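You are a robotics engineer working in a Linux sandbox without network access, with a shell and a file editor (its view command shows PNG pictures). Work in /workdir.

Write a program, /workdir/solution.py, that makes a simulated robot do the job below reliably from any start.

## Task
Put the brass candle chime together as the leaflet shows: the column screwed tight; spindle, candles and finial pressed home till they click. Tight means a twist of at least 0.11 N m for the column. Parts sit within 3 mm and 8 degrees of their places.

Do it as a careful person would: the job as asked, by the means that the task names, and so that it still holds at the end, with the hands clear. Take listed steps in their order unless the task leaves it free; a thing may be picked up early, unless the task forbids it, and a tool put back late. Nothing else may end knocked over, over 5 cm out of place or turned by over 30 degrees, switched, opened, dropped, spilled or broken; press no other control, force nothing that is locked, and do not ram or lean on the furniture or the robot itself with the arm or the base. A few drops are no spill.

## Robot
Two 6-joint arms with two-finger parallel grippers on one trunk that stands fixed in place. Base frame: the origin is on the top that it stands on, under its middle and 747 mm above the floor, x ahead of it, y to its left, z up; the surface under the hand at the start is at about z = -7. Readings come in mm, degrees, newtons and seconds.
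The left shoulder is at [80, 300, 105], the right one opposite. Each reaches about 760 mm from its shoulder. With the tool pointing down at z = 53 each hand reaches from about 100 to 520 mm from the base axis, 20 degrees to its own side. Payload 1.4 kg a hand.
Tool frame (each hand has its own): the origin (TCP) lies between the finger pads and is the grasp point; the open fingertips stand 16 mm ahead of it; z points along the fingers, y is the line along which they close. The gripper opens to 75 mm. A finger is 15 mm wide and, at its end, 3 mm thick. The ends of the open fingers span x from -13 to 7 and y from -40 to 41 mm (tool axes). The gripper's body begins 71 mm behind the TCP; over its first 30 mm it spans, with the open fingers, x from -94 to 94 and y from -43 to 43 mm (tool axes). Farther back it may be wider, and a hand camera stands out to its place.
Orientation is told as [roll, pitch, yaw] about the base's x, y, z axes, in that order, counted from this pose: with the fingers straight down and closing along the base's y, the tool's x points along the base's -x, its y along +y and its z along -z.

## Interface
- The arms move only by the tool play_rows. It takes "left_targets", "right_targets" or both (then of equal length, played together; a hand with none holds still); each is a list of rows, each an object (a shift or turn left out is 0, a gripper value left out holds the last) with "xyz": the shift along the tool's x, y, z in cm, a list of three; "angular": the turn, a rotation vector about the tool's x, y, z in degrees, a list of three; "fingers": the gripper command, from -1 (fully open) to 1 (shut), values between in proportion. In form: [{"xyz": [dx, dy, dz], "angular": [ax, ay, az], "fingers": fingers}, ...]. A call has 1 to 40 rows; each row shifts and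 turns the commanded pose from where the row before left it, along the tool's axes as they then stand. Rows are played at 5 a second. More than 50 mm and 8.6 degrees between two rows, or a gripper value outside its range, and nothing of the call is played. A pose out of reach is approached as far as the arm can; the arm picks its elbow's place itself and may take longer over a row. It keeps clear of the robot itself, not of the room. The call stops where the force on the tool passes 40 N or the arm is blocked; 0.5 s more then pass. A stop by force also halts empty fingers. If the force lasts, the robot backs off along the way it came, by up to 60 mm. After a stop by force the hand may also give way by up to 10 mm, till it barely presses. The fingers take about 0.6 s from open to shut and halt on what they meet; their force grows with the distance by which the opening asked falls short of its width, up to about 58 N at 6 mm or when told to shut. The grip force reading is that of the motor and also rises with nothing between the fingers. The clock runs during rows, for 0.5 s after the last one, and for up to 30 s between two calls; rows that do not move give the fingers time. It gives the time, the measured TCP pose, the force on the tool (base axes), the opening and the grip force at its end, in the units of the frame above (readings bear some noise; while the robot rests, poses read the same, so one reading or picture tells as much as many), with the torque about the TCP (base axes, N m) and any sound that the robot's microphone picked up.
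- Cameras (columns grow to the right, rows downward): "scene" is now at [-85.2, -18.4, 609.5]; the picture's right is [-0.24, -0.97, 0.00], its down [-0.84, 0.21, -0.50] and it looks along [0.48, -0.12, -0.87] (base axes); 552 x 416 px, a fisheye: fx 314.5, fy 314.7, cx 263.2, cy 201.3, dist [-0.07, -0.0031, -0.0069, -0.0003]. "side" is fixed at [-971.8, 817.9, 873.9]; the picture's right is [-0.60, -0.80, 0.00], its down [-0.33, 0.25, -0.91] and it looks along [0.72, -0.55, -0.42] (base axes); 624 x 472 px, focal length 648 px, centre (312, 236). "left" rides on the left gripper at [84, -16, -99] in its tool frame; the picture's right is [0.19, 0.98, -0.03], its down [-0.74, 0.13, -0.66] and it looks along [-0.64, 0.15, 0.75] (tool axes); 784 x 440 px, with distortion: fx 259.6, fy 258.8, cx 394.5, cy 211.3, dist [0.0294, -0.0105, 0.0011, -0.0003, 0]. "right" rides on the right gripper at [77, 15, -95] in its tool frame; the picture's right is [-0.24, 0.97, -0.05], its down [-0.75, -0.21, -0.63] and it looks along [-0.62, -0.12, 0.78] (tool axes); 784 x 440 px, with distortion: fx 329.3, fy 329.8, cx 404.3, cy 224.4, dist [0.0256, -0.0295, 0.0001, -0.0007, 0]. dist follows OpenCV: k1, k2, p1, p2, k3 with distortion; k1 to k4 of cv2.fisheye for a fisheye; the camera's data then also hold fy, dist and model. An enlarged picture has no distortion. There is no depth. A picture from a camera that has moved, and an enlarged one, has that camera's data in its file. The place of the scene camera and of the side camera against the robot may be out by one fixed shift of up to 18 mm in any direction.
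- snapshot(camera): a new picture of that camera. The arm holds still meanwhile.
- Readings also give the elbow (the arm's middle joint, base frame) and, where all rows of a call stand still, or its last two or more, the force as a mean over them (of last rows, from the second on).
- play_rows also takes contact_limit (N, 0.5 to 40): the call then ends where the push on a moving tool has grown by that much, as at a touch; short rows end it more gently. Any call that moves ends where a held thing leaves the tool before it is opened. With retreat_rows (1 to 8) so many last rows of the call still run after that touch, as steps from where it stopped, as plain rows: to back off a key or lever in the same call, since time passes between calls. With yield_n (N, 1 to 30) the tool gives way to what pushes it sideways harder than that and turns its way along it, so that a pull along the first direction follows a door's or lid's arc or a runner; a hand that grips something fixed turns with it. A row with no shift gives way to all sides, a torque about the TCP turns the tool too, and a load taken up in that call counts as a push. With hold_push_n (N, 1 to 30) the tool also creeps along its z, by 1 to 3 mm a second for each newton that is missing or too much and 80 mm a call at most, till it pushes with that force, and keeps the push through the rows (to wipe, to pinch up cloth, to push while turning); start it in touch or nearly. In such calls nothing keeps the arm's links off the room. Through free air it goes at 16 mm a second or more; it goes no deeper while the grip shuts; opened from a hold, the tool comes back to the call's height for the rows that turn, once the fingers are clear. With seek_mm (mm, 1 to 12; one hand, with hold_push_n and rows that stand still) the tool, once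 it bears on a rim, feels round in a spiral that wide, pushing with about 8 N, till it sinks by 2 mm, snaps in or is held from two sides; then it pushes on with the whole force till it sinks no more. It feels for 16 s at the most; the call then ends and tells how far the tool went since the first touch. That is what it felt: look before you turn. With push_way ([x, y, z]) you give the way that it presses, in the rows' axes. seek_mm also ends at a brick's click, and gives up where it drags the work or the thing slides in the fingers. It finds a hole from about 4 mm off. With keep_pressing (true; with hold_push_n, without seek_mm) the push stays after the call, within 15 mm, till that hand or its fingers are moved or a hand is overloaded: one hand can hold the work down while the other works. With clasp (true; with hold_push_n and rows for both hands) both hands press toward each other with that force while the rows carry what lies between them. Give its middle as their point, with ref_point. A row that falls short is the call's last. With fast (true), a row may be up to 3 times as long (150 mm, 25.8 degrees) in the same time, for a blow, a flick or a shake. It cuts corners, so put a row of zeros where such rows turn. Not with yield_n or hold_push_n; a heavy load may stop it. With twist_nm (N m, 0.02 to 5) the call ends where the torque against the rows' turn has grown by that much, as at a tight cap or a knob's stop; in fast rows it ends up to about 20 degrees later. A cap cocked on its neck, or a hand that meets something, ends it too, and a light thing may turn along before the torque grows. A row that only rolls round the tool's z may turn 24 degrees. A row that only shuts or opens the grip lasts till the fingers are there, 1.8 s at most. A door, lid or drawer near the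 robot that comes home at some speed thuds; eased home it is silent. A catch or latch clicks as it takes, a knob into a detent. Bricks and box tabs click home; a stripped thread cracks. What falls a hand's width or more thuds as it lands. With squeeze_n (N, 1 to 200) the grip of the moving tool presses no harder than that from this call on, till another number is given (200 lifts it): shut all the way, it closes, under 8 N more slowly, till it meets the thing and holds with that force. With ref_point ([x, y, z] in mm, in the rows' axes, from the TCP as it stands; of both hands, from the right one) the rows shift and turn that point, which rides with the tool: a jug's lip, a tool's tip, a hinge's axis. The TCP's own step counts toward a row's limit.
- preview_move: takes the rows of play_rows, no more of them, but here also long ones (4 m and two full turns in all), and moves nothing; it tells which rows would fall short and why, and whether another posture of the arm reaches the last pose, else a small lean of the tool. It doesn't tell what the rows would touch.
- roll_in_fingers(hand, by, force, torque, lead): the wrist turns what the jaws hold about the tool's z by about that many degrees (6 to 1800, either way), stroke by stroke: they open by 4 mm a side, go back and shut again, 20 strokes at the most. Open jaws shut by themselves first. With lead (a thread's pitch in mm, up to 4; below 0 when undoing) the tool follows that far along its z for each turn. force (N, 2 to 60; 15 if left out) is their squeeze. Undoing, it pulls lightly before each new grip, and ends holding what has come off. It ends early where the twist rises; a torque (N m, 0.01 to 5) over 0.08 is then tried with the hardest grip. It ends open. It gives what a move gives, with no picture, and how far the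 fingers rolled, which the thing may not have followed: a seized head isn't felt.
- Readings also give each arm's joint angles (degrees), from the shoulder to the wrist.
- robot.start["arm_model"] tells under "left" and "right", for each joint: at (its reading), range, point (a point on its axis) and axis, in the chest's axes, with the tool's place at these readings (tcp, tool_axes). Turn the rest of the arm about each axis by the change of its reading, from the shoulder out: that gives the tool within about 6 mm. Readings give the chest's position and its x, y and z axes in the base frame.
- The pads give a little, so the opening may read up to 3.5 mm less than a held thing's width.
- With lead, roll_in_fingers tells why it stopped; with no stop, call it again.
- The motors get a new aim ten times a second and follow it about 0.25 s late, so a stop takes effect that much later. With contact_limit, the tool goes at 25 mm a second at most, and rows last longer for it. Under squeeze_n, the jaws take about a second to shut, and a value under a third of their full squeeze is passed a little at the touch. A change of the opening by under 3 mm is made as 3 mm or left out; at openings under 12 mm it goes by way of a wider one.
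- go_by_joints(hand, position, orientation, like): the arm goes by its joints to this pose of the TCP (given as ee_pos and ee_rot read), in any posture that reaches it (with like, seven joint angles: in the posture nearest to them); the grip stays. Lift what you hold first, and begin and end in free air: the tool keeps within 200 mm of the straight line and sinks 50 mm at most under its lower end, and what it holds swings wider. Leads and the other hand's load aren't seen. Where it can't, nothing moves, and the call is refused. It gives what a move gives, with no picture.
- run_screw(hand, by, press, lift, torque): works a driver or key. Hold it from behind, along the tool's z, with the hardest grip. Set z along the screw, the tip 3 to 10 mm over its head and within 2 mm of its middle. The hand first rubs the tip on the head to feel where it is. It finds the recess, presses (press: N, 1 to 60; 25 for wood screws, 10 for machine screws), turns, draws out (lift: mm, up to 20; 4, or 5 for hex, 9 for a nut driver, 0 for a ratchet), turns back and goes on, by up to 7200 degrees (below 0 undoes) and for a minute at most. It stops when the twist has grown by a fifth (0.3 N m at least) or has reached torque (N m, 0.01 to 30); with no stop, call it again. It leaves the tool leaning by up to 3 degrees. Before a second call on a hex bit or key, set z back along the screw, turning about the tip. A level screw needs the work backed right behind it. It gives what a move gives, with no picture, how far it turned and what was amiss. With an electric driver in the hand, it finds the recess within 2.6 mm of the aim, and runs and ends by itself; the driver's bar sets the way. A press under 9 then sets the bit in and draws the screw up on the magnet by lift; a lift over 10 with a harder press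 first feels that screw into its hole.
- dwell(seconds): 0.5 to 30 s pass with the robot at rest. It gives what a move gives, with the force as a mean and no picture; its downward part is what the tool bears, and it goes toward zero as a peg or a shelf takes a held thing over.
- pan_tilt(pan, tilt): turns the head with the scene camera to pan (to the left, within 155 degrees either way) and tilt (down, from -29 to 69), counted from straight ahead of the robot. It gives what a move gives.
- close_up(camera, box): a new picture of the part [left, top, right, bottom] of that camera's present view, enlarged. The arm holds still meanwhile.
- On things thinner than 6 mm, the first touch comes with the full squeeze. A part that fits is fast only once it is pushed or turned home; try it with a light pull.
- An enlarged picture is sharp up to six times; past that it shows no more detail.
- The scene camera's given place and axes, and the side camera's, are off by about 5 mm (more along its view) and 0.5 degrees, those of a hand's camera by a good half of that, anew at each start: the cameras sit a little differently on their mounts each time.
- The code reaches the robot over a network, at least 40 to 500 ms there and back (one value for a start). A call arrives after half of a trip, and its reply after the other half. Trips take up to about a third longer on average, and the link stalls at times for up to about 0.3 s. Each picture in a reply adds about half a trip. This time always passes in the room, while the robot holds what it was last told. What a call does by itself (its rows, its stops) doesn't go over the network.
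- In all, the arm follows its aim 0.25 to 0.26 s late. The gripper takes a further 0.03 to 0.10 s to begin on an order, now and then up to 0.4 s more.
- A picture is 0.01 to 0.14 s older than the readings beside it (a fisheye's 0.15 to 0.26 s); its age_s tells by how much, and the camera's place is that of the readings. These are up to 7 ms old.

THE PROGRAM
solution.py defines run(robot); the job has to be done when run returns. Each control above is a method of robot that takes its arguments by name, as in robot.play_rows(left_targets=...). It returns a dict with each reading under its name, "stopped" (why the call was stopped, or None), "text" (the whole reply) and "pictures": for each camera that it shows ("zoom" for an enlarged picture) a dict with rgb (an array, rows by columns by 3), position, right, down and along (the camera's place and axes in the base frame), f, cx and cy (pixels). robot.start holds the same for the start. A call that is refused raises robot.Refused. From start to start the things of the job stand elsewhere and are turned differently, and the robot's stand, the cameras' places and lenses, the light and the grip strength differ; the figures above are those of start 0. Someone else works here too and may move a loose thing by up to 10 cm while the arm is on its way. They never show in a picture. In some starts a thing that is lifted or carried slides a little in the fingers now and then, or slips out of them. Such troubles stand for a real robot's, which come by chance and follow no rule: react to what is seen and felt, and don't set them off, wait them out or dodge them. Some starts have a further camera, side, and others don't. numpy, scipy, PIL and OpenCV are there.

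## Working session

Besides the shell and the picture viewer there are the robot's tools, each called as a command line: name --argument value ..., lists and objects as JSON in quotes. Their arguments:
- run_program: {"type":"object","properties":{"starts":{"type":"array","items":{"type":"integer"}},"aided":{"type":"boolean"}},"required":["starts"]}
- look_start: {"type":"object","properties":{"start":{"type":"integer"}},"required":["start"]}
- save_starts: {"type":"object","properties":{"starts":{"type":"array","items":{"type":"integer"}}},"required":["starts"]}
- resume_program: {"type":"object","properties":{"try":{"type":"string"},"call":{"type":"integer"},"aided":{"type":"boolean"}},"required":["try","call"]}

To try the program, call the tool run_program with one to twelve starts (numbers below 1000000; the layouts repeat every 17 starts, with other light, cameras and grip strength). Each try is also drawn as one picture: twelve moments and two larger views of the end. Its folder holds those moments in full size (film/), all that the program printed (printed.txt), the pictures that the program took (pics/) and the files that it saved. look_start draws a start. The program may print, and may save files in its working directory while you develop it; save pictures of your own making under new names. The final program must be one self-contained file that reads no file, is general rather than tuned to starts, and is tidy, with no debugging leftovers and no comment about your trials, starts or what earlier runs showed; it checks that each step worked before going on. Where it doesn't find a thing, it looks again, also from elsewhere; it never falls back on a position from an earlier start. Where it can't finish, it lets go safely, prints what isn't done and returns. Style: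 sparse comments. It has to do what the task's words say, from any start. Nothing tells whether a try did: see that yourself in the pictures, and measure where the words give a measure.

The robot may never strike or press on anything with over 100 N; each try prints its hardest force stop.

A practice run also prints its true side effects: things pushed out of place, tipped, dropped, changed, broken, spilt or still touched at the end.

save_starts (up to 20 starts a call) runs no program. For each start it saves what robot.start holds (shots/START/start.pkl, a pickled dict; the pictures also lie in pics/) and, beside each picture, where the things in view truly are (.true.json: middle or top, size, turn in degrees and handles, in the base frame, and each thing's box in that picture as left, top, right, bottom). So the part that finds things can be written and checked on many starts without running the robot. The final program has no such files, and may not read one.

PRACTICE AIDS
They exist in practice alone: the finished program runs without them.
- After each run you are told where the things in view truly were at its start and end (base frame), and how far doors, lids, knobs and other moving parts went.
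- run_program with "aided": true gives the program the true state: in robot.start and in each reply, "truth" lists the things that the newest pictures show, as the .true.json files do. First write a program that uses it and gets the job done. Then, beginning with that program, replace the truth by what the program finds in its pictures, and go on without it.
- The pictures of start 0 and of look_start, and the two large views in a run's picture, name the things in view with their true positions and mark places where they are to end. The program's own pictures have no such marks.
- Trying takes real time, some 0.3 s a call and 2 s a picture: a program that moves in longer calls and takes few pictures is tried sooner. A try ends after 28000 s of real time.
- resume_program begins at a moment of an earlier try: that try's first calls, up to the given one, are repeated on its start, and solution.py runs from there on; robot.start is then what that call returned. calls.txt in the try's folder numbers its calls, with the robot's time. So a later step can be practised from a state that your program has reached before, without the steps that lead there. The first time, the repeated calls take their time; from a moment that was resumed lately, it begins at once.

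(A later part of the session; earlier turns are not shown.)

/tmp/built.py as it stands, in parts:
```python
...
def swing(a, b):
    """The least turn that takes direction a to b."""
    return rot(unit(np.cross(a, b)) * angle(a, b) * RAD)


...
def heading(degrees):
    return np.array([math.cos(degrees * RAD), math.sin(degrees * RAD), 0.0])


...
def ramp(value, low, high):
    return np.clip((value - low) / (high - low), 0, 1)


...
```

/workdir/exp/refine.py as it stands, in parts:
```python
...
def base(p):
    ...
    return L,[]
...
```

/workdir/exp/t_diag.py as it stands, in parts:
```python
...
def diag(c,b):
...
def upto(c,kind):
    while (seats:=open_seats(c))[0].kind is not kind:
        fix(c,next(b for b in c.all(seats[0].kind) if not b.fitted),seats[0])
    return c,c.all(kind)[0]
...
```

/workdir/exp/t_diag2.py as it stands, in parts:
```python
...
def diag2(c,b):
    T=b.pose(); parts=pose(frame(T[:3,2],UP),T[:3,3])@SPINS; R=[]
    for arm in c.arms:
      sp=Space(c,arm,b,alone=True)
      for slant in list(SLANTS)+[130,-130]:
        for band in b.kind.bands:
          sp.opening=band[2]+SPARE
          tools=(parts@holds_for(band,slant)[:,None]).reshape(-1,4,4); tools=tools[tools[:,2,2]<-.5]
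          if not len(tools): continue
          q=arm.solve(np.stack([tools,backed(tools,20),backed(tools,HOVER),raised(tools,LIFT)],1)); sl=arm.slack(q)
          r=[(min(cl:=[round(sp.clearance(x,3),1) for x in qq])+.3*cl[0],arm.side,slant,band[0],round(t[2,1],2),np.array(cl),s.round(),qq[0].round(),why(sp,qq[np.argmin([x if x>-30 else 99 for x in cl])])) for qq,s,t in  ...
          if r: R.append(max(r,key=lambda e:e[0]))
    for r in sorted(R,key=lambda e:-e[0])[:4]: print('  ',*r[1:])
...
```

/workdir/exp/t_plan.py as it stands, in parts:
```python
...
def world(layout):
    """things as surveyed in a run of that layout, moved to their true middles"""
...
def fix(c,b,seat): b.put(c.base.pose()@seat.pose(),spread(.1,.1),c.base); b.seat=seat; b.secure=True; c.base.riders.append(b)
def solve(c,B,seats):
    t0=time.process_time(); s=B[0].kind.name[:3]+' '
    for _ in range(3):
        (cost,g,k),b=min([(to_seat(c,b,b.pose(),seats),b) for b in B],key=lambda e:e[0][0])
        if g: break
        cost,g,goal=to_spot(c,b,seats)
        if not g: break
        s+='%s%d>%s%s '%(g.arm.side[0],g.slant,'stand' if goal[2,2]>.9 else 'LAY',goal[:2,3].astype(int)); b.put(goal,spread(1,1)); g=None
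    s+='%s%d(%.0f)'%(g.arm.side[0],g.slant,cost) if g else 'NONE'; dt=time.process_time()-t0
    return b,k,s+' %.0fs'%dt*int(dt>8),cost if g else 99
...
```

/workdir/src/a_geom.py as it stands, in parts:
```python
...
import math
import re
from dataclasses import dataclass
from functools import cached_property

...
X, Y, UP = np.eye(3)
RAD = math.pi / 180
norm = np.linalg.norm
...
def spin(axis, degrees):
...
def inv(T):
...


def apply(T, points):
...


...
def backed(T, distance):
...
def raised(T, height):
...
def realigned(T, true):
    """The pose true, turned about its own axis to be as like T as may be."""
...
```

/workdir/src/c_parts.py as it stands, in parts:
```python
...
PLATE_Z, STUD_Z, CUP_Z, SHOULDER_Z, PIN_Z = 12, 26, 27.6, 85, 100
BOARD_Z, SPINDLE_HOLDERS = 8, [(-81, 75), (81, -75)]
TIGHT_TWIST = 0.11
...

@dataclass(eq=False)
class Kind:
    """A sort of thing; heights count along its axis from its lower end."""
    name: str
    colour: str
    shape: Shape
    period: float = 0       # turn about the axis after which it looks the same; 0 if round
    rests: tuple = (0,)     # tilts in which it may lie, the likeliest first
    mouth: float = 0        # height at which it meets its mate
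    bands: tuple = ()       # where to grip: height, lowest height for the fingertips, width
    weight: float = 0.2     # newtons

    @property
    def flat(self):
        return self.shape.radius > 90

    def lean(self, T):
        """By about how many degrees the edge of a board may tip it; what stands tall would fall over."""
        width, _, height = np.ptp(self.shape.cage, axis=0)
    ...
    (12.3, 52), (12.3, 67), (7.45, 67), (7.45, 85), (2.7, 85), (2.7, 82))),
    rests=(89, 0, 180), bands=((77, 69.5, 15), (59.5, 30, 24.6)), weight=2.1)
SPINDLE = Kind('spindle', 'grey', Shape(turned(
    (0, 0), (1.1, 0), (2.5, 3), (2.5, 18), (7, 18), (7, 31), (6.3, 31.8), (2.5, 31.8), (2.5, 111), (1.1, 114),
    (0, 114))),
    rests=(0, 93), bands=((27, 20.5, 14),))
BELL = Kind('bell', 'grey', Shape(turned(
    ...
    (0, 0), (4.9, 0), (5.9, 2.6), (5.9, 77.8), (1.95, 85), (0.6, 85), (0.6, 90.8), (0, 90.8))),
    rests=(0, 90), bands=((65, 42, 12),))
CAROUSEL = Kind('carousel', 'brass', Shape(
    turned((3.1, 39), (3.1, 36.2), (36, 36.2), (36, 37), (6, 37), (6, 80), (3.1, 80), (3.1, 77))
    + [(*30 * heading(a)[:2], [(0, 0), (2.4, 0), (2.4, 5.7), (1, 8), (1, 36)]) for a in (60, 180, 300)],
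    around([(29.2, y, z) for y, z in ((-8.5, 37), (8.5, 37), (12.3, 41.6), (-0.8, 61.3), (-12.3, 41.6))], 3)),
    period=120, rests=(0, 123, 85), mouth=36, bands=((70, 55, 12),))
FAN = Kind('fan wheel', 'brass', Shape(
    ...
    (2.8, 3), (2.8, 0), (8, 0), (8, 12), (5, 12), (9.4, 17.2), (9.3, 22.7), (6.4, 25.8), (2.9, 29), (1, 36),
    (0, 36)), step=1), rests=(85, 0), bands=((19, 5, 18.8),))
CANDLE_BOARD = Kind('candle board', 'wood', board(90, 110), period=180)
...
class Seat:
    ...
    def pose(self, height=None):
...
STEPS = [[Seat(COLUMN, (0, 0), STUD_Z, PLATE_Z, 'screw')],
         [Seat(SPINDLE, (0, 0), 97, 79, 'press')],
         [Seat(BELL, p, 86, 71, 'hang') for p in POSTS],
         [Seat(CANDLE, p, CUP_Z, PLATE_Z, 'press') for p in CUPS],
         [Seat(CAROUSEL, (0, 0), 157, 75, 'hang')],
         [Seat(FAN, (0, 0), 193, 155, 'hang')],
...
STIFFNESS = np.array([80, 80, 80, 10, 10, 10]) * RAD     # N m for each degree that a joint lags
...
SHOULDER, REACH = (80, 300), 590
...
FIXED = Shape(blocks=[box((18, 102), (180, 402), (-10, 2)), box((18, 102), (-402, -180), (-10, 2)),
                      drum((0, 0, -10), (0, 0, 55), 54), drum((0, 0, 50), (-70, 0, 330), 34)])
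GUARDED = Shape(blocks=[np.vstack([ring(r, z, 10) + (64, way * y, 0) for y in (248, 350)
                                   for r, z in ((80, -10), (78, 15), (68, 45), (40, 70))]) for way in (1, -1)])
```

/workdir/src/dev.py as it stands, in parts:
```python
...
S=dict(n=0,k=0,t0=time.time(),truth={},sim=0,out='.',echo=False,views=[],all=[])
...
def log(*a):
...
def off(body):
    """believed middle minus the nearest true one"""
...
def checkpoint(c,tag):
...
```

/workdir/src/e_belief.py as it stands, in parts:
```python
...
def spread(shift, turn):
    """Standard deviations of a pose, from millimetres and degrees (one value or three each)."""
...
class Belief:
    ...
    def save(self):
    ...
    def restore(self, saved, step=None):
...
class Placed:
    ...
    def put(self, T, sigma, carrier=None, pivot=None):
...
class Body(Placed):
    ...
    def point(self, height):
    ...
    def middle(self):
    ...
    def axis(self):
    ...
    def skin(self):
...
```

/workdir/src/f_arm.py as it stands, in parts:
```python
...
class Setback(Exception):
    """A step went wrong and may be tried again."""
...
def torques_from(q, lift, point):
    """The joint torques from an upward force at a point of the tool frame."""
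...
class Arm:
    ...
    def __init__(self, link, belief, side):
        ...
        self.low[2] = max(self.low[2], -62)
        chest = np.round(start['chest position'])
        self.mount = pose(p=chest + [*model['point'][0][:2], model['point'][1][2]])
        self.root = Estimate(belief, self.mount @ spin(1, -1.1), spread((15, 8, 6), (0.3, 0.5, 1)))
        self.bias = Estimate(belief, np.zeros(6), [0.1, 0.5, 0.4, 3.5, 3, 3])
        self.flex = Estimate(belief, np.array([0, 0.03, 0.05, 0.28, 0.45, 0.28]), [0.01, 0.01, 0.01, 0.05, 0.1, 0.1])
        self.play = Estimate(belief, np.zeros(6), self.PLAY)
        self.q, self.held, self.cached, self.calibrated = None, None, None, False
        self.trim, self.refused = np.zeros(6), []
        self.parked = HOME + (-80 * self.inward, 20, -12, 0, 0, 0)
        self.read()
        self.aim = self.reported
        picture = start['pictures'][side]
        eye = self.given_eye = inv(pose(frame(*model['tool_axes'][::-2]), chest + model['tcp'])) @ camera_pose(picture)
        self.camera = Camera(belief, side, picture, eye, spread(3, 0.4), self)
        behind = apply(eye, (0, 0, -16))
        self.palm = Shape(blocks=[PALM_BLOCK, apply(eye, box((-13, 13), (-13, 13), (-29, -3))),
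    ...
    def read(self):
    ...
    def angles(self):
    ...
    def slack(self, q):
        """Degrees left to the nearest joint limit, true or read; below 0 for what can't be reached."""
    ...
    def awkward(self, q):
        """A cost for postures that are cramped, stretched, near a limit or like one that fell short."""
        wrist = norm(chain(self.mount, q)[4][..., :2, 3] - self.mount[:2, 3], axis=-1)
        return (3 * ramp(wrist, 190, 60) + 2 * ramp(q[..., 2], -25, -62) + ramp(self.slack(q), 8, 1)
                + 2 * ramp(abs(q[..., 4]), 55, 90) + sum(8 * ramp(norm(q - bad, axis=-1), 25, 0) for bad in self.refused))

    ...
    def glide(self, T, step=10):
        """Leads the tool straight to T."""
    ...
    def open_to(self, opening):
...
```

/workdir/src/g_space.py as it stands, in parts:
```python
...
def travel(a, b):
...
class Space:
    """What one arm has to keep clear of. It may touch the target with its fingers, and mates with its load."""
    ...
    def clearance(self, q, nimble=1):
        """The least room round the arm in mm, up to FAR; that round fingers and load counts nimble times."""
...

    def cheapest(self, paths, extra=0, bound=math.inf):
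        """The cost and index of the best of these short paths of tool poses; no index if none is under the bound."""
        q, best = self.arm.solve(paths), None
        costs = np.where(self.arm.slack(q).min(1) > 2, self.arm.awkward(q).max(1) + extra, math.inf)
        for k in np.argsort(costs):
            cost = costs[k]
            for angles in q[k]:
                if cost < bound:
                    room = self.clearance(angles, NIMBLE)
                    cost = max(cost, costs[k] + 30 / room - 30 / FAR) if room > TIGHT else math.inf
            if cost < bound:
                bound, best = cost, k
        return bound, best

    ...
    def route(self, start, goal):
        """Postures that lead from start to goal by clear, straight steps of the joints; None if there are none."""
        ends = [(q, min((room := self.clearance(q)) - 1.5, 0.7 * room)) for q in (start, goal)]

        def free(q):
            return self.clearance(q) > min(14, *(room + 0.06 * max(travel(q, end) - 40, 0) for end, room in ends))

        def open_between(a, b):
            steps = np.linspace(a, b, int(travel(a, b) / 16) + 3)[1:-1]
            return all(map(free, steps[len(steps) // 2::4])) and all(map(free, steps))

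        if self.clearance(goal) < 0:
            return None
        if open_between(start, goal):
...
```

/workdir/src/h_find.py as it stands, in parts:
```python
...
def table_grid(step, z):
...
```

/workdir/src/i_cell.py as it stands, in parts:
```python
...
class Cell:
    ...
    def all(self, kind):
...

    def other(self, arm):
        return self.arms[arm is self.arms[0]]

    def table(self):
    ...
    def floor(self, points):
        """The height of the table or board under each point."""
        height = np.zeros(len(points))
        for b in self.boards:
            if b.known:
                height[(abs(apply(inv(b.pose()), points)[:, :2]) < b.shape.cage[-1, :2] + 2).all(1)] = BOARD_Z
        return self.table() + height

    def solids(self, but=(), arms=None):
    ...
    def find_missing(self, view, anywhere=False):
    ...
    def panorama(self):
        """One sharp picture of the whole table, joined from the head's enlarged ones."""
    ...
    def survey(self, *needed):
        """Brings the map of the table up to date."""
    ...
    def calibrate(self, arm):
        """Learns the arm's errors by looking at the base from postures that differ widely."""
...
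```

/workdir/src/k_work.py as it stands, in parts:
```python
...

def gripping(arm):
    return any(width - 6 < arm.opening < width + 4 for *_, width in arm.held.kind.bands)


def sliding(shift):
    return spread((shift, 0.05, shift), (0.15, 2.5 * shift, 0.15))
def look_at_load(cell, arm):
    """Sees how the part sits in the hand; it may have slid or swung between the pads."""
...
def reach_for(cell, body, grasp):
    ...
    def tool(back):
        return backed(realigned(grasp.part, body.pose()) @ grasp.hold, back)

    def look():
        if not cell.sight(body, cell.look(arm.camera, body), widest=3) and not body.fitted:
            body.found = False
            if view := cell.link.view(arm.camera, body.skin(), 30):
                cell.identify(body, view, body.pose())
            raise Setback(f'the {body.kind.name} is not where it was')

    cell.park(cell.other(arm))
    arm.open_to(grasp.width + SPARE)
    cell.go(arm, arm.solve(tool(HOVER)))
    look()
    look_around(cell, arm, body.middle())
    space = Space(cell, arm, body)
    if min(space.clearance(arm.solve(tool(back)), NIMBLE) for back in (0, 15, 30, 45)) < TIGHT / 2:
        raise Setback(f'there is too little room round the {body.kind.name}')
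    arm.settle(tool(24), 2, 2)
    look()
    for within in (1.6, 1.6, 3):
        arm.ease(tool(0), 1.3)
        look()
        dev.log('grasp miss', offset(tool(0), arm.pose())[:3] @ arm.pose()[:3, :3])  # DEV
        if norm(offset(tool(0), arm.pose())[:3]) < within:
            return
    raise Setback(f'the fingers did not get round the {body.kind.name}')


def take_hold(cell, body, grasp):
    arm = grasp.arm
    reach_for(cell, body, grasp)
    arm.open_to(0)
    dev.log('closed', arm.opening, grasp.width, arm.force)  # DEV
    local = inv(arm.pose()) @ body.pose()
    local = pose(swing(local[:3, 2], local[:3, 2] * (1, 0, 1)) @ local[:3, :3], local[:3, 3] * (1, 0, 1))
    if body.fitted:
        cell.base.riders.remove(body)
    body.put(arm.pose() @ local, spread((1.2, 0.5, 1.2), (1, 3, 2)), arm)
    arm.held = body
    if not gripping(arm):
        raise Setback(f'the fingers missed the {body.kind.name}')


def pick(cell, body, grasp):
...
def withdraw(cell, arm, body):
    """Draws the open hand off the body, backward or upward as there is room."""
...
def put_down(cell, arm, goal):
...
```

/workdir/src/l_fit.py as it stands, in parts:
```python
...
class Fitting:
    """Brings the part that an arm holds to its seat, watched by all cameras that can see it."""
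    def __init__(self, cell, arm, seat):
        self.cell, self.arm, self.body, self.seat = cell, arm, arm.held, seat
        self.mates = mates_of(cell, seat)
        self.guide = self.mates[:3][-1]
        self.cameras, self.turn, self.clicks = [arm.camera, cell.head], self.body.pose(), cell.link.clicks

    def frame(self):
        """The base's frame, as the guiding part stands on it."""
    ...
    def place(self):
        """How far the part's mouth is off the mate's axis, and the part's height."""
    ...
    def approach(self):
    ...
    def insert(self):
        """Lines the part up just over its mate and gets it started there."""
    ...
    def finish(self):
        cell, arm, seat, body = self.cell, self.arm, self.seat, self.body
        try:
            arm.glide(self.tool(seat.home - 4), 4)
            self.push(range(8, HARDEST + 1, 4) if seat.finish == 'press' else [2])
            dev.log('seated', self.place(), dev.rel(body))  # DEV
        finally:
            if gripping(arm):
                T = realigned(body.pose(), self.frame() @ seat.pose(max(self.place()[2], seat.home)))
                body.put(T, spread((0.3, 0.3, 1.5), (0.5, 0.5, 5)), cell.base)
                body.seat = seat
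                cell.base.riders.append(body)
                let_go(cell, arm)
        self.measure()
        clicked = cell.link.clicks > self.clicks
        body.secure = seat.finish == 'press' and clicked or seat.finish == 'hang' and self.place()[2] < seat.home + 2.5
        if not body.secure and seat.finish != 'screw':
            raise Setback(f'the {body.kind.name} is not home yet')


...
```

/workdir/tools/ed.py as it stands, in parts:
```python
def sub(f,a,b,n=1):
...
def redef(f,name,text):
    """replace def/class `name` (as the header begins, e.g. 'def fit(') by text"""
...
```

```bash
cd /workdir && cat > src/j_plan.py <<'E'
from i_cell import *  # DEV


# ---------------------------------------------------------------- choosing grasps

SPINS = spin(2, np.arange(0, 360, 12))
SLANTS = [0] + [way * a for a in (12, 24, 36, 46, 54, 62, 72, 82, 90, 100, 112, 124) for way in (1, -1)]
HOVER, LIFT, SPARE, SNUG, HARDEST = 55, 35, 16, 9, 32
NO_PLAN = math.inf, None, None


@dataclass
class Grasp:
    arm: Arm
    hold: np.ndarray        # the tool's pose in the part's frame
    part: np.ndarray        # that frame, turned about the axis as the hand needs it
    width: float
    spare: float = SPARE    # how much wider than the part the fingers open
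    slant: float = 0        # between the fingers and the part's axis
    cost: float = 0


def present_grasp(arm):
    return Grasp(arm, inv(arm.held.local()), arm.held.pose(), arm.opening)


def holds_for(band, slant):
    """The tool's poses in the part's frame, from the deepest grip to the shallowest."""
    height, lowest, _ = band
    least = 15.5 - (height - lowest - 5.5 * abs(math.sin(slant * RAD))) / max(math.cos(slant * RAD), 0.1)
    depths = np.unique(np.maximum([5, 9, 11, 13], least * (abs(slant) < 50)))
    return np.array([backed(raised(spin(1, 180 - slant), height), depth) for depth in depths])


def grasps(cell, body, T, anyhow=False):
    """For each arm, band and slant, the best way to take the body from the pose T."""
    parts = pose(frame(T[:3, 2], UP), T[:3, 3]) @ (SPINS if T[2, 2] > 0.8 else spin(2, np.arange(0, 360, 4)))
    spaces = [Space(cell, arm, body, alone=True) for arm in cell.arms]
    for slant, band, space in itertools.product(SLANTS, body.kind.bands + body.kind.handles * anyhow, spaces):
        space.load, space.target = None, apply(T, body.shape.skin)
        holds, best = holds_for(band, slant), None
        tools = (parts @ holds[:, None]).reshape(-1, 4, 4)
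        paths = np.stack([tools, backed(tools, 20), backed(tools, HOVER), raised(tools, LIFT)], 1)
        extra = np.repeat(0.7 * np.arange(len(holds)), len(parts)) + 8 * abs(tools[:, 2, 1])
        for spare in (SPARE, SNUG):
            space.opening = band[2] + spare
            cost, k = space.cheapest(paths, extra + 3 * (spare == SNUG), best.cost if best else math.inf)
            if k is not None:
                best = Grasp(space.arm, holds[k // len(parts)], parts[k % len(parts)], band[2], spare, slant, cost)
        if best:
            yield best


def turning_grasp(cell, body, drop):
    """The grasp from which a hand can go farthest clockwise round the standing body, and how far that is."""
    parts, found = (body.pose() @ SPINS)[::-1], []
    spaces = [Space(cell, arm, body, alone=True) for arm in cell.arms]
    for slant, band, space in itertools.product((0, 6, -6, 14, -14, 24, -24), body.kind.bands, spaces):
        space.opening, hold = band[2] + SPARE, holds_for(band, slant)[0]
        q = space.arm.solve(np.stack([raised(parts @ hold, h) for h in (-drop, 2)], 1))
        fine = [space.arm.slack(pair).min() > 3 and space.clearance(pair[0], 2) > 12 for pair in q]
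        for k, part in enumerate(parts):
            count = (fine[k:] + fine[:k] + [False]).index(False)
            if count > 2 and space.arm.slack(space.arm.solve(backed(part @ hold, HOVER))) > 1:
                cost = abs(slant) + 15 * space.arm.awkward(np.roll(q, -k, 0)[:count]).max() - 12 * count
                found.append((Grasp(space.arm, hold, part, band[2], cost=cost), 12 * (count - 1)))
    return min(found, key=lambda pair: pair[0].cost, default=(None, 0))


def placing(space, body, local, width, goal, seat=None, bound=math.inf):
    """The cost of lowering a body held at local to the goal, and the goal turned to suit that; None if none does."""
    space.opening, space.load, space.target = width + SNUG, apply(local, body.shape.skin), None
    goals, rise = goal @ SPINS, seat.meet - seat.home + 20 if seat else LIFT
    tools = goals @ inv(local)
    extra = 8 * abs(tools[:, 2, 1])
    if seat and seat.finish == 'press':
        q = space.arm.solve(tools)
        give = torques_from(q, HARDEST, local[:3, 3]) / STIFFNESS
        extra += 12 * ramp(space.arm.slack(q - give), 2, -6) + np.nan_to_num(norm(give, axis=1)) / 15
    cost, k = space.cheapest(np.stack([tools, raised(tools, rise / 2), raised(tools, rise)], 1), extra, bound)
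    return cost, None if k is None else goals[k]


def best_transfer(cell, body, T, options, goals, seat=None):
    """The cheapest of these grasps that can bring the body from T to one of the goals: cost, grasp, goal's index."""
    mates = cell.mates_of(seat) if seat else ()
    best, spaces = NO_PLAN, {arm: Space(cell, arm, body, mates, alone=True) for arm in cell.arms}
    for grasp in options:
        start = grasp.cost + (grasp.slant / 35) ** 2
        if start - grasp.cost > best[0]:
            break
        local = inv(grasp.part @ grasp.hold) @ T
        for k, goal in enumerate(goals):
            cost, goal = placing(spaces[grasp.arm], body, local, grasp.width, goal, seat, best[0] - start)
            if goal is not None:
                best = start + cost, grasp, k
    return best


def to_seat(cell, body, T, seats, options=None):
    goals = [cell.base.pose() @ seat.pose() for seat in seats]
    return best_transfer(cell, body, T, options or grasps(cell, body, T), goals, seats[0])


@contextmanager
def foreseen(cell, body):
    """Pretends that the steps before the body's are done, and gives its seats."""
    saved, count = cell.belief.save(), len(cell.base.riders)
    while (seats := cell.open_seats())[0].kind is not body.kind:
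        cell.attach(cell.loose(seats[0].kind)[0], seats[0], cell.base.pose() @ seats[0].pose())
    yield seats
    while len(cell.base.riders) > count:
        cell.base.riders.pop().carrier = None
    cell.belief.restore(saved)


def free_spots(cell, body):
    """Level places with room round them, the roomiest and nearest to the base first."""
    grid = table_grid(20, cell.table() + 20).reshape(-1, 3)
    grid = grid[(grid[:, 0] > 140) & (grid[:, 0] < 480) & (abs(grid[:, 1]) < 520)]
    things = [b.skin() for b in cell.bodies if b.known and b is not body] + [GUARDED.skin, FIXED.skin, cell.clutter]
    room = cKDTree(np.vstack(things)[:, :2]).query(grid[:, :2])[0]
    grid[:, 2] = cell.floor(grid)
    cramped = ramp(norm(abs(grid[:, :2]) - SHOULDER, axis=1), 220, 100)
    costs, spots = 0.12 * abs(norm(grid - cell.base.middle(), axis=1) - 220) - np.minimum(room, 80) + 40 * cramped, []
    for k in np.argsort(costs):
        if room[k] > body.shape.cage[-1, 0] + 18 and all(norm(grid[k] - p) > 70 for p in spots):
            spots.append(grid[k])
    return spots[:12]


def resting_poses(cell, body, tilt, arms):
    """Ways to put the body down at that tilt, the most promising first: on its side, with its top toward an arm."""
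    ranked = []
    for rank, spot in enumerate(free_spots(cell, body)):
        for arm, turn in itertools.product(arms, range(-135, 181, 45)) if tilt else [(arms[0], 0)]:
            T = pose(frame(UP, arm.mount[:3, 3] - spot), spot) @ spin(2, turn) @ spin(1, tilt)
            T = T @ pose(p=-body.shape.middle)
            ranked.append((rank + abs(turn) / 20, raised(T, spot[2] - apply(T, body.shape.skin)[:, 2].min())))
    return [T for _, T in sorted(ranked, key=lambda pair: pair[0])[:80]]


def to_spot(cell, body, options):
    """The cost, grasp and pose for putting the body where it is easier to fit from; upright if that can be done."""
    arms, found = [arm for arm in cell.arms if any(grasp.arm is arm for grasp in options)], [NO_PLAN]
    slender = body.kind.lean(pose()) == 1
    for tilt in sorted((tilt for tilt in body.kind.rests if arms and tilt < 120), reverse=slender):
        for goal in resting_poses(cell, body, tilt, arms):
            cost, grasp, _ = best_transfer(cell, body, body.pose(), options, [goal])
            if grasp:
                with foreseen(cell, body) as seats:
                    then = to_seat(cell, body, goal, seats)[0]
                found.append((cost + min(then, 100 + len(found)), grasp, goal))
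            if sum(plan[0] < 100 for plan in found) == 4 or len(found) > 16:
                break
        if any(plan[0] < 100 for plan in found):
            break
    return min(found, key=lambda plan: plan[0])
E
cat > src/m_main.py <<'E'
from l_fit import *  # DEV


# ---------------------------------------------------------------- the job

def use_load(cell, arm):
    """Fits the part in the hand if it is due and suitably held, or else puts it where it is easier to take."""
    body, seats, options = arm.held, cell.open_seats(), [present_grasp(arm)]
    if seats[0].kind is body.kind and (k := to_seat(cell, body, body.pose(), seats, options)[2]) is not None:
        fitting = Fitting(cell, arm, seats[k])
        fitting.approach()
        fitting.insert()
        return fitting.finish()
    goal = to_spot(cell, body, options)[2]
    if goal is None:
        raise Setback(f'there is no place for the {body.kind.name}')
    dev.log('PUT', body.kind.name, goal[:3, 3], goal[:3, 2])  # DEV
    put_down(cell, arm, goal)


def refit(cell, body):
    """Takes hold of a part that sits short of home and pushes it again."""
    grasp = to_seat(cell, body, body.pose(), [body.seat])[1]
    if not grasp:
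        raise Setback(f'the {body.kind.name} cannot be gripped where it sits')
    take_hold(cell, body, grasp)
    Fitting(cell, grasp.arm, body.seat).finish()


def boxed_in(cell, body):
    """Whether the growing chime would leave no easy way to take this later part."""
    if body.fitted or not body.known or body.kind.flat or norm(body.middle() - cell.base.middle()) > 260:
        return False
    with foreseen(cell, body):
        later = next((grasp.cost for grasp in grasps(cell, body, body.pose()) if grasp.cost < 8), math.inf)
    return later > 8 and any(grasp.cost < 6 for grasp in grasps(cell, body, body.pose(), anyhow=True))


def next_pick(cell):
    """The part to take up next and the grasp for it."""
    seats = cell.open_seats()
    loose, plans = cell.loose(seats[0].kind), []
    for body in cell.bodies:
        if body not in loose and boxed_in(cell, body):
            cost, grasp, _ = to_spot(cell, body, list(grasps(cell, body, body.pose(), anyhow=True)))
            if cost < 100:
                return body, grasp
    for body in loose:
        plans.append((*to_seat(cell, body, body.pose(), seats), body))
        if plans[-1][0] < 4:
            break
    for body in loose:
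        if min(plan[0] for plan in plans) > 20:
            plans.append((*to_spot(cell, body, list(grasps(cell, body, body.pose(), anyhow=True))), body))
    for body in sorted(cell.bodies, key=lambda b: norm(b.middle() - loose[0].middle()))[1:4]:
        if not any(plan[1] for plan in plans) and body.known and not body.fitted and not body.kind.flat:
            plans.append((*to_spot(cell, body, list(grasps(cell, body, body.pose(), anyhow=True))), body))
    cost, grasp, _, body = min(plans, key=lambda plan: plan[0])
    dev.S['cost'] = cost  # DEV
    if not grasp:
        raise Setback(f'the {seats[0].kind.name} cannot be taken up as it lies')
    return body, grasp


def advance(cell):
    """Does the next thing that the state of the job calls for."""
    if not all(arm.calibrated for arm in cell.arms):
        if not cell.base.known:
            cell.find_missing(cell.panorama())
        return cell.calibrate(next(arm for arm in cell.arms if not arm.calibrated))
    for body in cell.base.riders:
        if not body.secure:
            if not cell.base.known:
                cell.survey(cell.base)
            return (screw_tight if body.seat.finish == 'screw' else refit)(cell, body)
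    cell.survey(cell.base, *cell.loose(cell.open_seats()[0].kind))
    dev.checkpoint(cell, 'next ' + cell.open_seats()[0].kind.name)  # DEV
    arm = next((arm for arm in cell.arms if arm.held), None)
    if arm:
        look_at_load(cell, arm)
    else:
        body, grasp = next_pick(cell)
        dev.log('PLAN', body.kind.name, dev.S.pop('cost', -1), grasp.arm.side, grasp.slant, grasp.width, grasp.spare, grasp.cost, dev.off(body))  # DEV
        pick(cell, body, grasp)
    use_load(cell, arm or grasp.arm)


def recover(cell):
    """Gets the hands clear after a setback and notes what has slipped out of them."""
    for arm in cell.arms:
        body = arm.held
        if body and not gripping(arm):
            body.put(body.pose(), spread(30, 30))
            arm.held, body.found = None, False
            arm.open_to(arm.opening + SPARE)
        if Space(cell, arm).clearance(arm.angles()) < 10:
            if arm.held:
                arm.glide(raised(arm.pose(), 20), 5)
            else:
                withdraw(cell, arm, None)


def undone(cell):
    done = [b.seat for b in cell.base.riders if b.secure]
    return [seat.kind.name for seats in STEPS for seat in seats if seat not in done]


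def work(cell):
    setbacks = 0
    while undone(cell) and setbacks < 8:
        left = len(undone(cell))
        try:
            if setbacks:
                recover(cell)
            advance(cell)
        except Setback as setback:
            print('Setback:', setback)
            dev.log('SETBACK', setback)  # DEV
            setbacks += 1
        setbacks *= len(undone(cell)) == left
    if undone(cell):
        print('Not fitted:', ', '.join(undone(cell)))


def run(robot):
    cell = Cell(robot)
    cell.rise()
    work(cell)
E
python3 - <<'E'
import sys; sys.path.insert(0,'tools')
from ed import *
sub('a_geom.py',"import re\n","import re\nfrom contextlib import contextmanager\n")
sub('c_parts.py',"    weight: float = 0.2 ","    handles: tuple = ()     # further bands, good only for moving it\n    weight: float = 0.2 ")
sub('c_parts.py',"(59.5, 30, 24.6)), weight=2.1)","(59.5, 30, 24.6)), handles=((8, 1, 24),), weight=2.1)")
sub('c_parts.py',"bands=((65, 42, 12),))","bands=((65, 42, 12),), handles=((25, 5, 12),))")
sub('c_parts.py',"bands=((70, 55, 12),))","bands=((70, 55, 12), (65, 55, 12)))")
sub('c_parts.py',"bands=((19, 5, 18.8),))","bands=((19, 5, 18.8),), handles=((6, 1, 16),))")
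sub('c_parts.py',"bands=((27, 20.5, 14),))","bands=((27, 20.5, 14),), handles=((70, 40, 5),))")
sub('c_parts.py','''(64, way * y, 0) for y in (248, 350)
                                   for r, z in ((80, -10), (78, 15), (68, 45), (40, 70))])''','''(68, way * y, 0) for y in (232, 362)
                                   for r, z in ((50, -10), (55, 25), (44, 52), (18, 72))])''')
sub('g_space.py','''        q, best = self.arm.solve(paths), None
        costs = np.where(self.arm.slack(q).min(1) > 2, self.arm.awkward(q).max(1) + extra, math.inf)
        for k in np.argsort(costs):
''','''        hand = np.vstack([apply(T, shape.corners) for shape, T in self.arm.solids([pose()], self.opening)[-3:]])
        lowest = (paths[:, 0, 2, :3] @ hand.T).min(1) + paths[:, 0, 2, 3]
        numbers, best = np.flatnonzero((lowest > self.cell.table() + 1) & (extra < bound)), None
        q = self.arm.solve(paths[numbers])
        costs = np.where(self.arm.slack(q).min(1) > 2, self.arm.awkward(q).max(1) + extra[numbers], math.inf)
        for k in np.argsort(costs):
''')
sub('g_space.py',"bound, best = cost, k","bound, best = cost, numbers[k]")
sub('g_space.py',"def cheapest(self, paths, extra=0,","def cheapest(self, paths, extra,")
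sub('g_space.py','''            return self.clearance(q) > min(14, *(room + 0.06 * max(travel(q, end) - 40, 0) for end, room in ends))
''','''            return self.clearance(q) > min(berth, *(room + 0.06 * max(travel(q, end) - 40, 0) for end, room in ends))
''')
sub('g_space.py','''for q in (start, goal)]

        def free''','''for q in (start, goal)]
        berth = 14 + 4 * min(len(self.arm.failed), 3)

        def free''')
sub('f_arm.py',"self.refused","self.failed",0)
sub('f_arm.py','''        return (3 * ramp(wrist, 190, 60) + 2 * ramp(q[..., 2], -25, -62) + ramp(self.slack(q), 8, 1)
                + 2 * ramp(abs(q[..., 4]), 55, 90) + sum(8 * ramp(norm(q - bad, axis=-1), 25, 0) for bad in self.failed))''','''        return (3 * ramp(wrist, 190, 60) + 2 * ramp(q[..., 2], -25, -62) + 2 * ramp(abs(q[..., 4]), 55, 90)
                + ramp(self.slack(q), 8, 1) + sum(6 * ramp(norm(q - bad, axis=-1), 30, 0) for bad in self.failed))''')
sub('f_arm.py',"or like one that fell short","or like one that failed")
sub('i_cell.py','''    def other(self, arm):''','''    def loose(self, kind):
        return [b for b in self.all(kind) if not b.fitted]

    def open_seats(self):
        """The empty seats of the first step of the leaflet that has any."""
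        taken = [b.seat for b in self.base.riders]
        return next(filter(None, ([seat for seat in seats if seat not in taken] for seats in STEPS)), [])

    def mates_of(self, seat):
        return [self.base] + [b for b in self.base.riders if b.seat.place == seat.place]

    def attach(self, body, seat, T):
        body.put(T, spread((0.3, 0.3, 1.5), (0.5, 0.5, 5)), self.base)
        body.seat = seat
        self.base.riders.append(body)

    def other(self, arm):''')
sub('i_cell.py','''        return self.table() + height
''','''        height[norm(points[:, :2] - self.base.point(0)[:2], axis=1) < 80 * self.base.known] = PLATE_Z
        return self.table() + height
''')
sub('i_cell.py',"The height of the table or board under each point.","The height of the table, board or base under each point.")
sub('l_fit.py',"self.mates = mates_of(cell, seat)","self.mates = cell.mates_of(seat)")
sub('l_fit.py','''                T = realigned(body.pose(), self.frame() @ seat.pose(max(self.place()[2], seat.home)))
                body.put(T, spread((0.3, 0.3, 1.5), (0.5, 0.5, 5)), cell.base)
                body.seat = seat
                cell.base.riders.append(body)
''','''                T = self.frame() @ seat.pose(max(self.place()[2], seat.home))
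                cell.attach(body, seat, realigned(body.pose(), T))
''')
sub('k_work.py',"for *_, width in arm.held.kind.bands)","for *_, width in arm.held.kind.bands + arm.held.kind.handles)")
sub('k_work.py',"return any(width - 6 < arm.opening","return arm.opening > 1.2 and any(width - 6 < arm.opening")
sub('k_work.py',"arm.open_to(grasp.width + SPARE)","arm.open_to(grasp.width + grasp.spare)")
s=open('exp/t_plan.py').read()
s=s[:s.index('def solve(')]+'''def simulate(c,show=7):
    out=[]
    while seats:=c.open_seats():
        t0=time.process_time(); s=''; cost=99
        for _ in range(5):
            try: b,g=next_pick(c)
            except Setback: s+=seats[0].kind.name[:3]+' NONE%s%s'%((b:=c.loose(seats[0].kind)[0]).middle().round(),b.axis().round(1)); break
            s+='%s %s%d%s'%(b.kind.name[:3],g.arm.side[0],g.slant,'s'*(g.spare<16)); cost=dev.S.pop('cost',-1); g.cost=g.slant=0
            if b.kind is seats[0].kind and (k:=to_seat(c,b,b.pose(),seats,[g])[2]) is not None: s+='(%.0f)'%cost; fix(c,b,seats[k]); break
            goal=to_spot(c,b,[g])[2]
            s+='>%s%s '%('stand' if goal[2,2]>.9 else 'LAY',goal[:2,3].astype(int)); b.put(goal,spread(1,1))
        else: s+='LOOP'
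        if seats==c.open_seats(): cost=99; fix(c,c.loose(seats[0].kind)[0],seats[0])
        dt=time.process_time()-t0
        if cost>show or '>' in s and show<50: out.append(s+' %.0fs'%dt*int(dt>12))
    return '; '.join(out)
if __name__=='__main__':
  for L in map(int,sys.argv[1:]): print(L,simulate(world(L)),flush=True)
'''
open('exp/t_plan.py','w').write(s)
E
cat > tools/plans.sh <<'E'
cd /workdir/exp; python3 t_plan.py 0 2 4 6 8 10 12 14 16 > /tmp/a.txt 2>&1 & python3 t_plan.py 1 3 5 7 9 11 13 15 > /tmp/b.txt 2>&1; wait; sort -n /tmp/a.txt /tmp/b.txt
E
chmod +x tools/plans.sh; time tools/plans.sh
```

```text
0 fin r36(9)
1 col r-46(7); fin l-46(9)
2 fin r-54(9)
3 col r62s(14); car r0>stand[150 -20] car r36(1); fin r62(10)
4 col r62(7); fin r-100>LAY[ 286 -394] fin r-46(9)
5 col r-46(8); fin r54(10)
6 col r-72>LAY[159 121] col r-46(4); fin r72(10)
7 col r-36(11); fin r62(11)
8 fin r-36(8)
9 col r-90>LAY[158 -59] col r-46(4) 12s; fin r62(10)
10 fin r-72s>LAY[ 486 -487] col r72(10); fin r-46(8)
11 fin r90(16)
12 col r-72(16); fin l-36>stand[189 -79] fan r12>stand[150  20] fin r0>stand[249 -60] car NONE[ 125. -452.   20.][-0.7  0.5 -0.5] 16s
13 col l-54(9); fin r82(13)
14 fin r-46s>LAY[154  97] col r62(7); fin r-46(8)
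15 fin r82(14)
16 fin r100(17)
real	1m59.045s
user	3m7.022s
sys	0m0.196s
```

```bash
cd /workdir/exp && sed -i 's/open_seats(c)/c.open_seats()/' t_diag.py && sed -i 's/@SPINS; R=/@spin(2,np.arange(0,360,4)); R=/; s/band\[2\]+SPARE/band[2]+SNUG/' t_diag2.py && python3 - <<'E' | cut -c1-200
from t_diag2 import *
c,b=upto(world(12),CAROUSEL); diag2(c,b)
T=b.pose(); print([apply(T,[*(29.2*heading(a))[:2],61.3]).round()-(0,0,c.table()) for a in (0,120,240)], (b.skin()[:,2].min()-c.table()), b.point(80)[2]-c.table())
E
```

```text
   right 112 65 -0.49 [ 0.1  1.5 29.9  2.2] [21. 16.  8. 12.] [-109.    4.   49.   67.   16.   88.] [(-2.0, 'f', 'carousel'), (1.1, 'f', 'floor'), (1.6, 'f', 'guard')]
   right -82 65 0.49 [-1.8  1.5 24.4  2.2] [20. 14.  4. 10.] [-111.    5.   49.   68.   45.  -95.] [(-2.6, 'f', 'carousel'), (-1.8, 'f', 'carousel'), (0.6, 'f', 'floor')]
   right 124 65 -0.49 [-2.1  0.1 24.8  0.2] [18. 14.  6.  9.] [-99.   3.  46.  70.   9.  97.] [(-2.7, 'f', 'carousel'), (-0.2, 'f', 'carousel'), (2.6, 'f', 'floor')]
   right 124 70 -0.44 [-2.5 -0.3 17.4  0.8] [19. 15.  7. 11.] [-100.   -1.   49.   68.    8.   99.] [(-2.8, 'f', 'carousel'), (0.5, 'f', 'floor'), (3.5, 'f', 'carousel')]
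[array([ 103., -465.,    0.]), array([  97., -433.,   39.]), array([ 133., -424.,    4.])] -1.9890003860185317 4.0245729475724445
```

```bash
cd /workdir && grep "r/caro" runs/034_start25/log.txt | head -4 | sed 's/.*#\([0-9]*\).*/\1/' | xargs printf "runs/034_start25/dbg/%04d.jpg " > /tmp/f; python3 tools/mont.py v/m.png 2 0.8 $(cut -d' ' -f1-2 /tmp/f)
```

```text
(no output)
```

View /workdir/v/m.png

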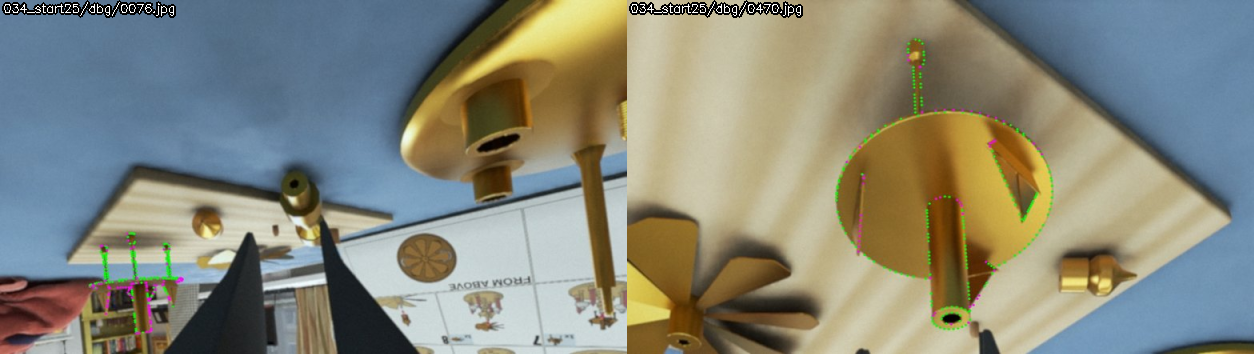

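```bash
cd /workdir && grep -h "closed" runs/034*/log.txt | awk '{print $4,$3}' | sort -n | uniq | tr '\n' ';'; python3 - <<'E'
import sys; sys.path.insert(0,'tools')
from ed import *
sub('c_parts.py','''@dataclass(eq=False)
class Kind:''','''@dataclass
class Band:
    """A place to grip: its height, the lowest height for the fingertips, its width and where its axis stands."""
    height: float
    lowest: float
    width: float
    place: tuple = (0, 0)


@dataclass(eq=False)
class Kind:''')
sub('c_parts.py',"# where to grip: height, lowest height for the fingertips, width","# where to grip it for fitting")
sub('c_parts.py',"# further bands, good only for moving it","# where else to grip it for moving")
s=open('src/c_parts.py').read()
import re
s=re.sub(r'(bands|handles)=\((\([^()]*\)(?:, \([^()]*\))?,?)\)',lambda m:m[1]+'=('+m[2].replace('(','Band(')+')',s)
open('src/c_parts.py','w').write(s)
sub('c_parts.py',"BOARD_Z, SPINDLE","STRIKERS = [(15, 26), (-30, 0), (15, -26)]\nBOARD_Z, SPINDLE")
sub('c_parts.py',"[(*30 * heading(a)[:2], [(0, 0), (2.4, 0), (2.4, 5.7), (1, 8), (1, 36)]) for a in (60, 180, 300)]","[(*p, [(0, 0), (2.4, 0), (2.4, 5.7), (1, 8), (1, 36)]) for p in STRIKERS]")
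sub('c_parts.py',"rests=(0, 123, 85), mouth=36, bands=(Band(70, 55, 12), Band(65, 55, 12)))","rests=(0, 123), mouth=36, bands=(Band(70, 55, 12), Band(65, 55, 12)),\n    handles=tuple(Band(4, -20, 4.8, p) for p in STRIKERS), weight=0.6)")
sub('j_plan.py','''    part: np.ndarray        # that frame, turned about the axis as the hand needs it
    width: float
''','''    part: np.ndarray        # that frame, as it stood when the grasp was chosen
    band: Band
''')
sub('j_plan.py','''    cost: float = 0

''','''    cost: float = 0

    def tool(self, body):
        return (body.pose() if body.kind is CAROUSEL else realigned(self.part, body.pose())) @ self.hold

''')
sub('j_plan.py',"arm.held.pose(), arm.opening)","arm.held.pose(), Band(0, 0, arm.opening))")
redef('j_plan.py','def holds_for(','''
def holds_for(band, slant):
    """The tool's poses at the band, from the deepest grip to the shallowest."""
    room = band.height - band.lowest - 5.5 * abs(math.sin(slant * RAD))
    least = 15.5 - room / math.cos(slant * RAD) if abs(slant) < 50 else 0
    depths = np.unique(np.maximum([5, 9, 11, 13], least))
    return np.array([backed(raised(spin(1, 180 - slant), band.height), depth) for depth in depths])
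''')
redef('j_plan.py','def grasps(','''
def grasps(cell, body, T, anyhow=False):
    """For each arm, band and slant, the best way to take the body from the pose T."""
    spins = pose(T[:3, :3].T @ frame(T[:3, 2], UP)) @ (SPINS if T[2, 2] > 0.8 else spin(2, np.arange(0, 360, 4)))
    spaces = [Space(cell, arm, body, alone=True) for arm in cell.arms]
    for slant, band, space in itertools.product(SLANTS, body.kind.bands + body.kind.handles * anyhow, spaces):
        space.load, space.target, best = None, apply(T, body.shape.skin), None
        holds = (pose(p=(*band.place, 0)) @ spins @ holds_for(band, slant)[:, None]).reshape(-1, 4, 4)
        tools = T @ holds
        paths = np.stack([tools, backed(tools, 20), backed(tools, HOVER), raised(tools, LIFT)], 1)
        extra = 0.7 * (np.arange(len(holds)) // len(spins)) + 8 * abs(tools[:, 2, 1])
        for spare in (SPARE, SNUG):
            space.opening = band.width + spare
            cost, k = space.cheapest(paths, extra + 3 * (spare == SNUG), best.cost if best else math.inf)
            if k is not None:
                best = Grasp(space.arm, holds[k], T, band, spare, slant, cost)
        if best:
            yield best
''')
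sub('j_plan.py',"band[2] + SPARE, holds","band.width + SPARE, holds")
sub('j_plan.py',"part, band[2], cost=cost","part, band, cost=cost")
sub('j_plan.py',"grasp.width","grasp.band.width",0)
sub('l_fit.py',"grasp.width","grasp.band.width",0)
sub('m_main.py',"grasp.width","grasp.band.width",0)
sub('k_work.py',"grasp.width","grasp.band.width",0)
redef('k_work.py','def gripping(','''
def gripping(arm):
    kind = arm.held.kind
    return any(max(band.width - 6, 1) < arm.opening < band.width + 4 for band in kind.bands + kind.handles)
''')
sub('k_work.py',"backed(realigned(grasp.part, body.pose()) @ grasp.hold, back)","backed(grasp.tool(body), back)")
sub('k_work.py','''    local = inv(arm.pose()) @ body.pose()
    local = pose(swing(local[:3, 2], local[:3, 2] * (1, 0, 1)) @ local[:3, :3], local[:3, 3] * (1, 0, 1))
''','''    band = pose(p=(*grasp.band.place, grasp.band.height))
    local = inv(arm.pose()) @ body.pose() @ band
    local = pose(swing(local[:3, 2], local[:3, 2] * (1, 0, 1)) @ local[:3, :3], local[:3, 3] * (1, 0, 1)) @ inv(band)
''')
sub('j_plan.py',"if arms and tilt < 120","if arms and tilt < 180")
redef('j_plan.py','def resting_poses(','''
def resting_poses(cell, body, tilt, arms):
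    """Ways to put the body down at that tilt, the most promising first: on its side, with its top toward an arm."""
    rolls = [spin(1, tilt) @ spin(2, roll) @ pose(p=-body.shape.middle) for roll in (0, body.kind.period / 2)]
    height, k = min((-apply(T, body.shape.skin)[:, 2].min(), k) for k, T in enumerate(rolls))
    ranked = []
    for rank, spot in enumerate(free_spots(cell, body)):
        for arm, turn in itertools.product(arms, range(-135, 181, 45)) if tilt else [(arms[0], 0)]:
            T = pose(frame(UP, arm.mount[:3, 3] - spot), spot + height * UP) @ spin(2, turn) @ rolls[k]
            ranked.append((rank + abs(turn) / 20, T))
    return [T for _, T in sorted(ranked, key=lambda pair: pair[0])[:80]]
''')
sub('j_plan.py',"if room[k] > body.shape.cage[-1, 0] + 18 and","if room[k] > max(body.shape.cage[-1, 0] + 18, 0.8 * body.shape.radius) and")
redef('m_main.py','def next_pick(','''
def next_pick(cell):
    """The part to take up next and the grasp for it: to fit it, to put it better, or to get it out of the way."""
    def moving(part):
        return *to_spot(cell, part, list(grasps(cell, part, part.pose(), anyhow=True))), part

    seats = cell.open_seats()
    due, plans = cell.loose(seats[0].kind), []
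    others = [b for b in cell.bodies if b.known and not (b.fitted or b.kind.flat or b in due)]
    for body in others:
        if boxed_in(cell, body) and (plan := moving(body))[0] < UNSURE:
            return body, plan[1]
    for body in due:
        if all(plan[0] > 4 for plan in plans):
            plans.append((*to_seat(cell, body, body.pose(), seats), body))
    for body in due:
        if all(plan[0] > 20 for plan in plans):
            plans.append(moving(body))
    for body in sorted(others, key=lambda b: norm(b.middle() - due[0].middle())):
        if not any(plan[1] for plan in plans) and norm(body.middle() - due[0].middle()) < 70 + body.shape.radius:
            plans.append(moving(body))
    cost, grasp, _, body = min(plans, key=lambda plan: plan[0])
    dev.S['cost'] = cost  # DEV
    if cost == math.inf:
        raise Setback(f'the {body.kind.name} cannot be taken up as it lies')
    return body, grasp
''')
sub('m_main.py',"    if body.fitted or not body.known or body.kind.flat or norm(","    if norm(")
sub('j_plan.py',"NO_PLAN = math.inf, None, None\n","NO_PLAN = math.inf, None, None\nUNSURE = 100                # the cost of a move after which a part still cannot be fitted at once\n")
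sub('j_plan.py',"min(then, 100 +","min(then, UNSURE +")
sub('j_plan.py',"plan[0] < 100","plan[0] < UNSURE",0)
E
grep -n "Band(" src/c_parts.py | cut -c1-150; cd exp; python3 t_plan.py 12
```

```text
12 10.10;12 10.40;12 10.50;12 10.60;12 10.80;12 10.90;12 11.00;14 12.20;14 12.30;14 12.50;15 13.40;15 13.50;15 13.90;15 14.00;16 14.30;16 14.80;16 15.20;18.80 17.20;18.80 17.30;18.80 17.40;82:    rests=(89, 0, 180), bands=(Band(77, 69.5, 15), Band(59.5, 30, 24.6)), handles=(Band(8, 1, 24),), weight=2.1)
86:    rests=(0, 93), bands=(Band(27, 20.5, 14),), handles=(Band(70, 40, 5),))
89:    rests=(0, 115, 180), mouth=14, bands=(Band(25.5, 19.5, 12),))
92:    rests=(0, 90), bands=(Band(65, 42, 12),), handles=(Band(25, 5, 12),))
97:    period=120, rests=(0, 123), mouth=36, bands=(Band(70, 55, 12), Band(65, 55, 12)),
98:    handles=tuple(Band(4, -20, 4.8, p) for p in STRIKERS), weight=0.6)
103:    period=45, bands=(Band(19.5, 13.5, 16),))
106:    (0, 36)), step=1), rests=(85, 0), bands=(Band(19, 5, 18.8),), handles=(Band(6, 1, 16),))
12 col r-72(16); car r-90>LAY[222 -71] car l90(10) 18s; fin r62(10)
```

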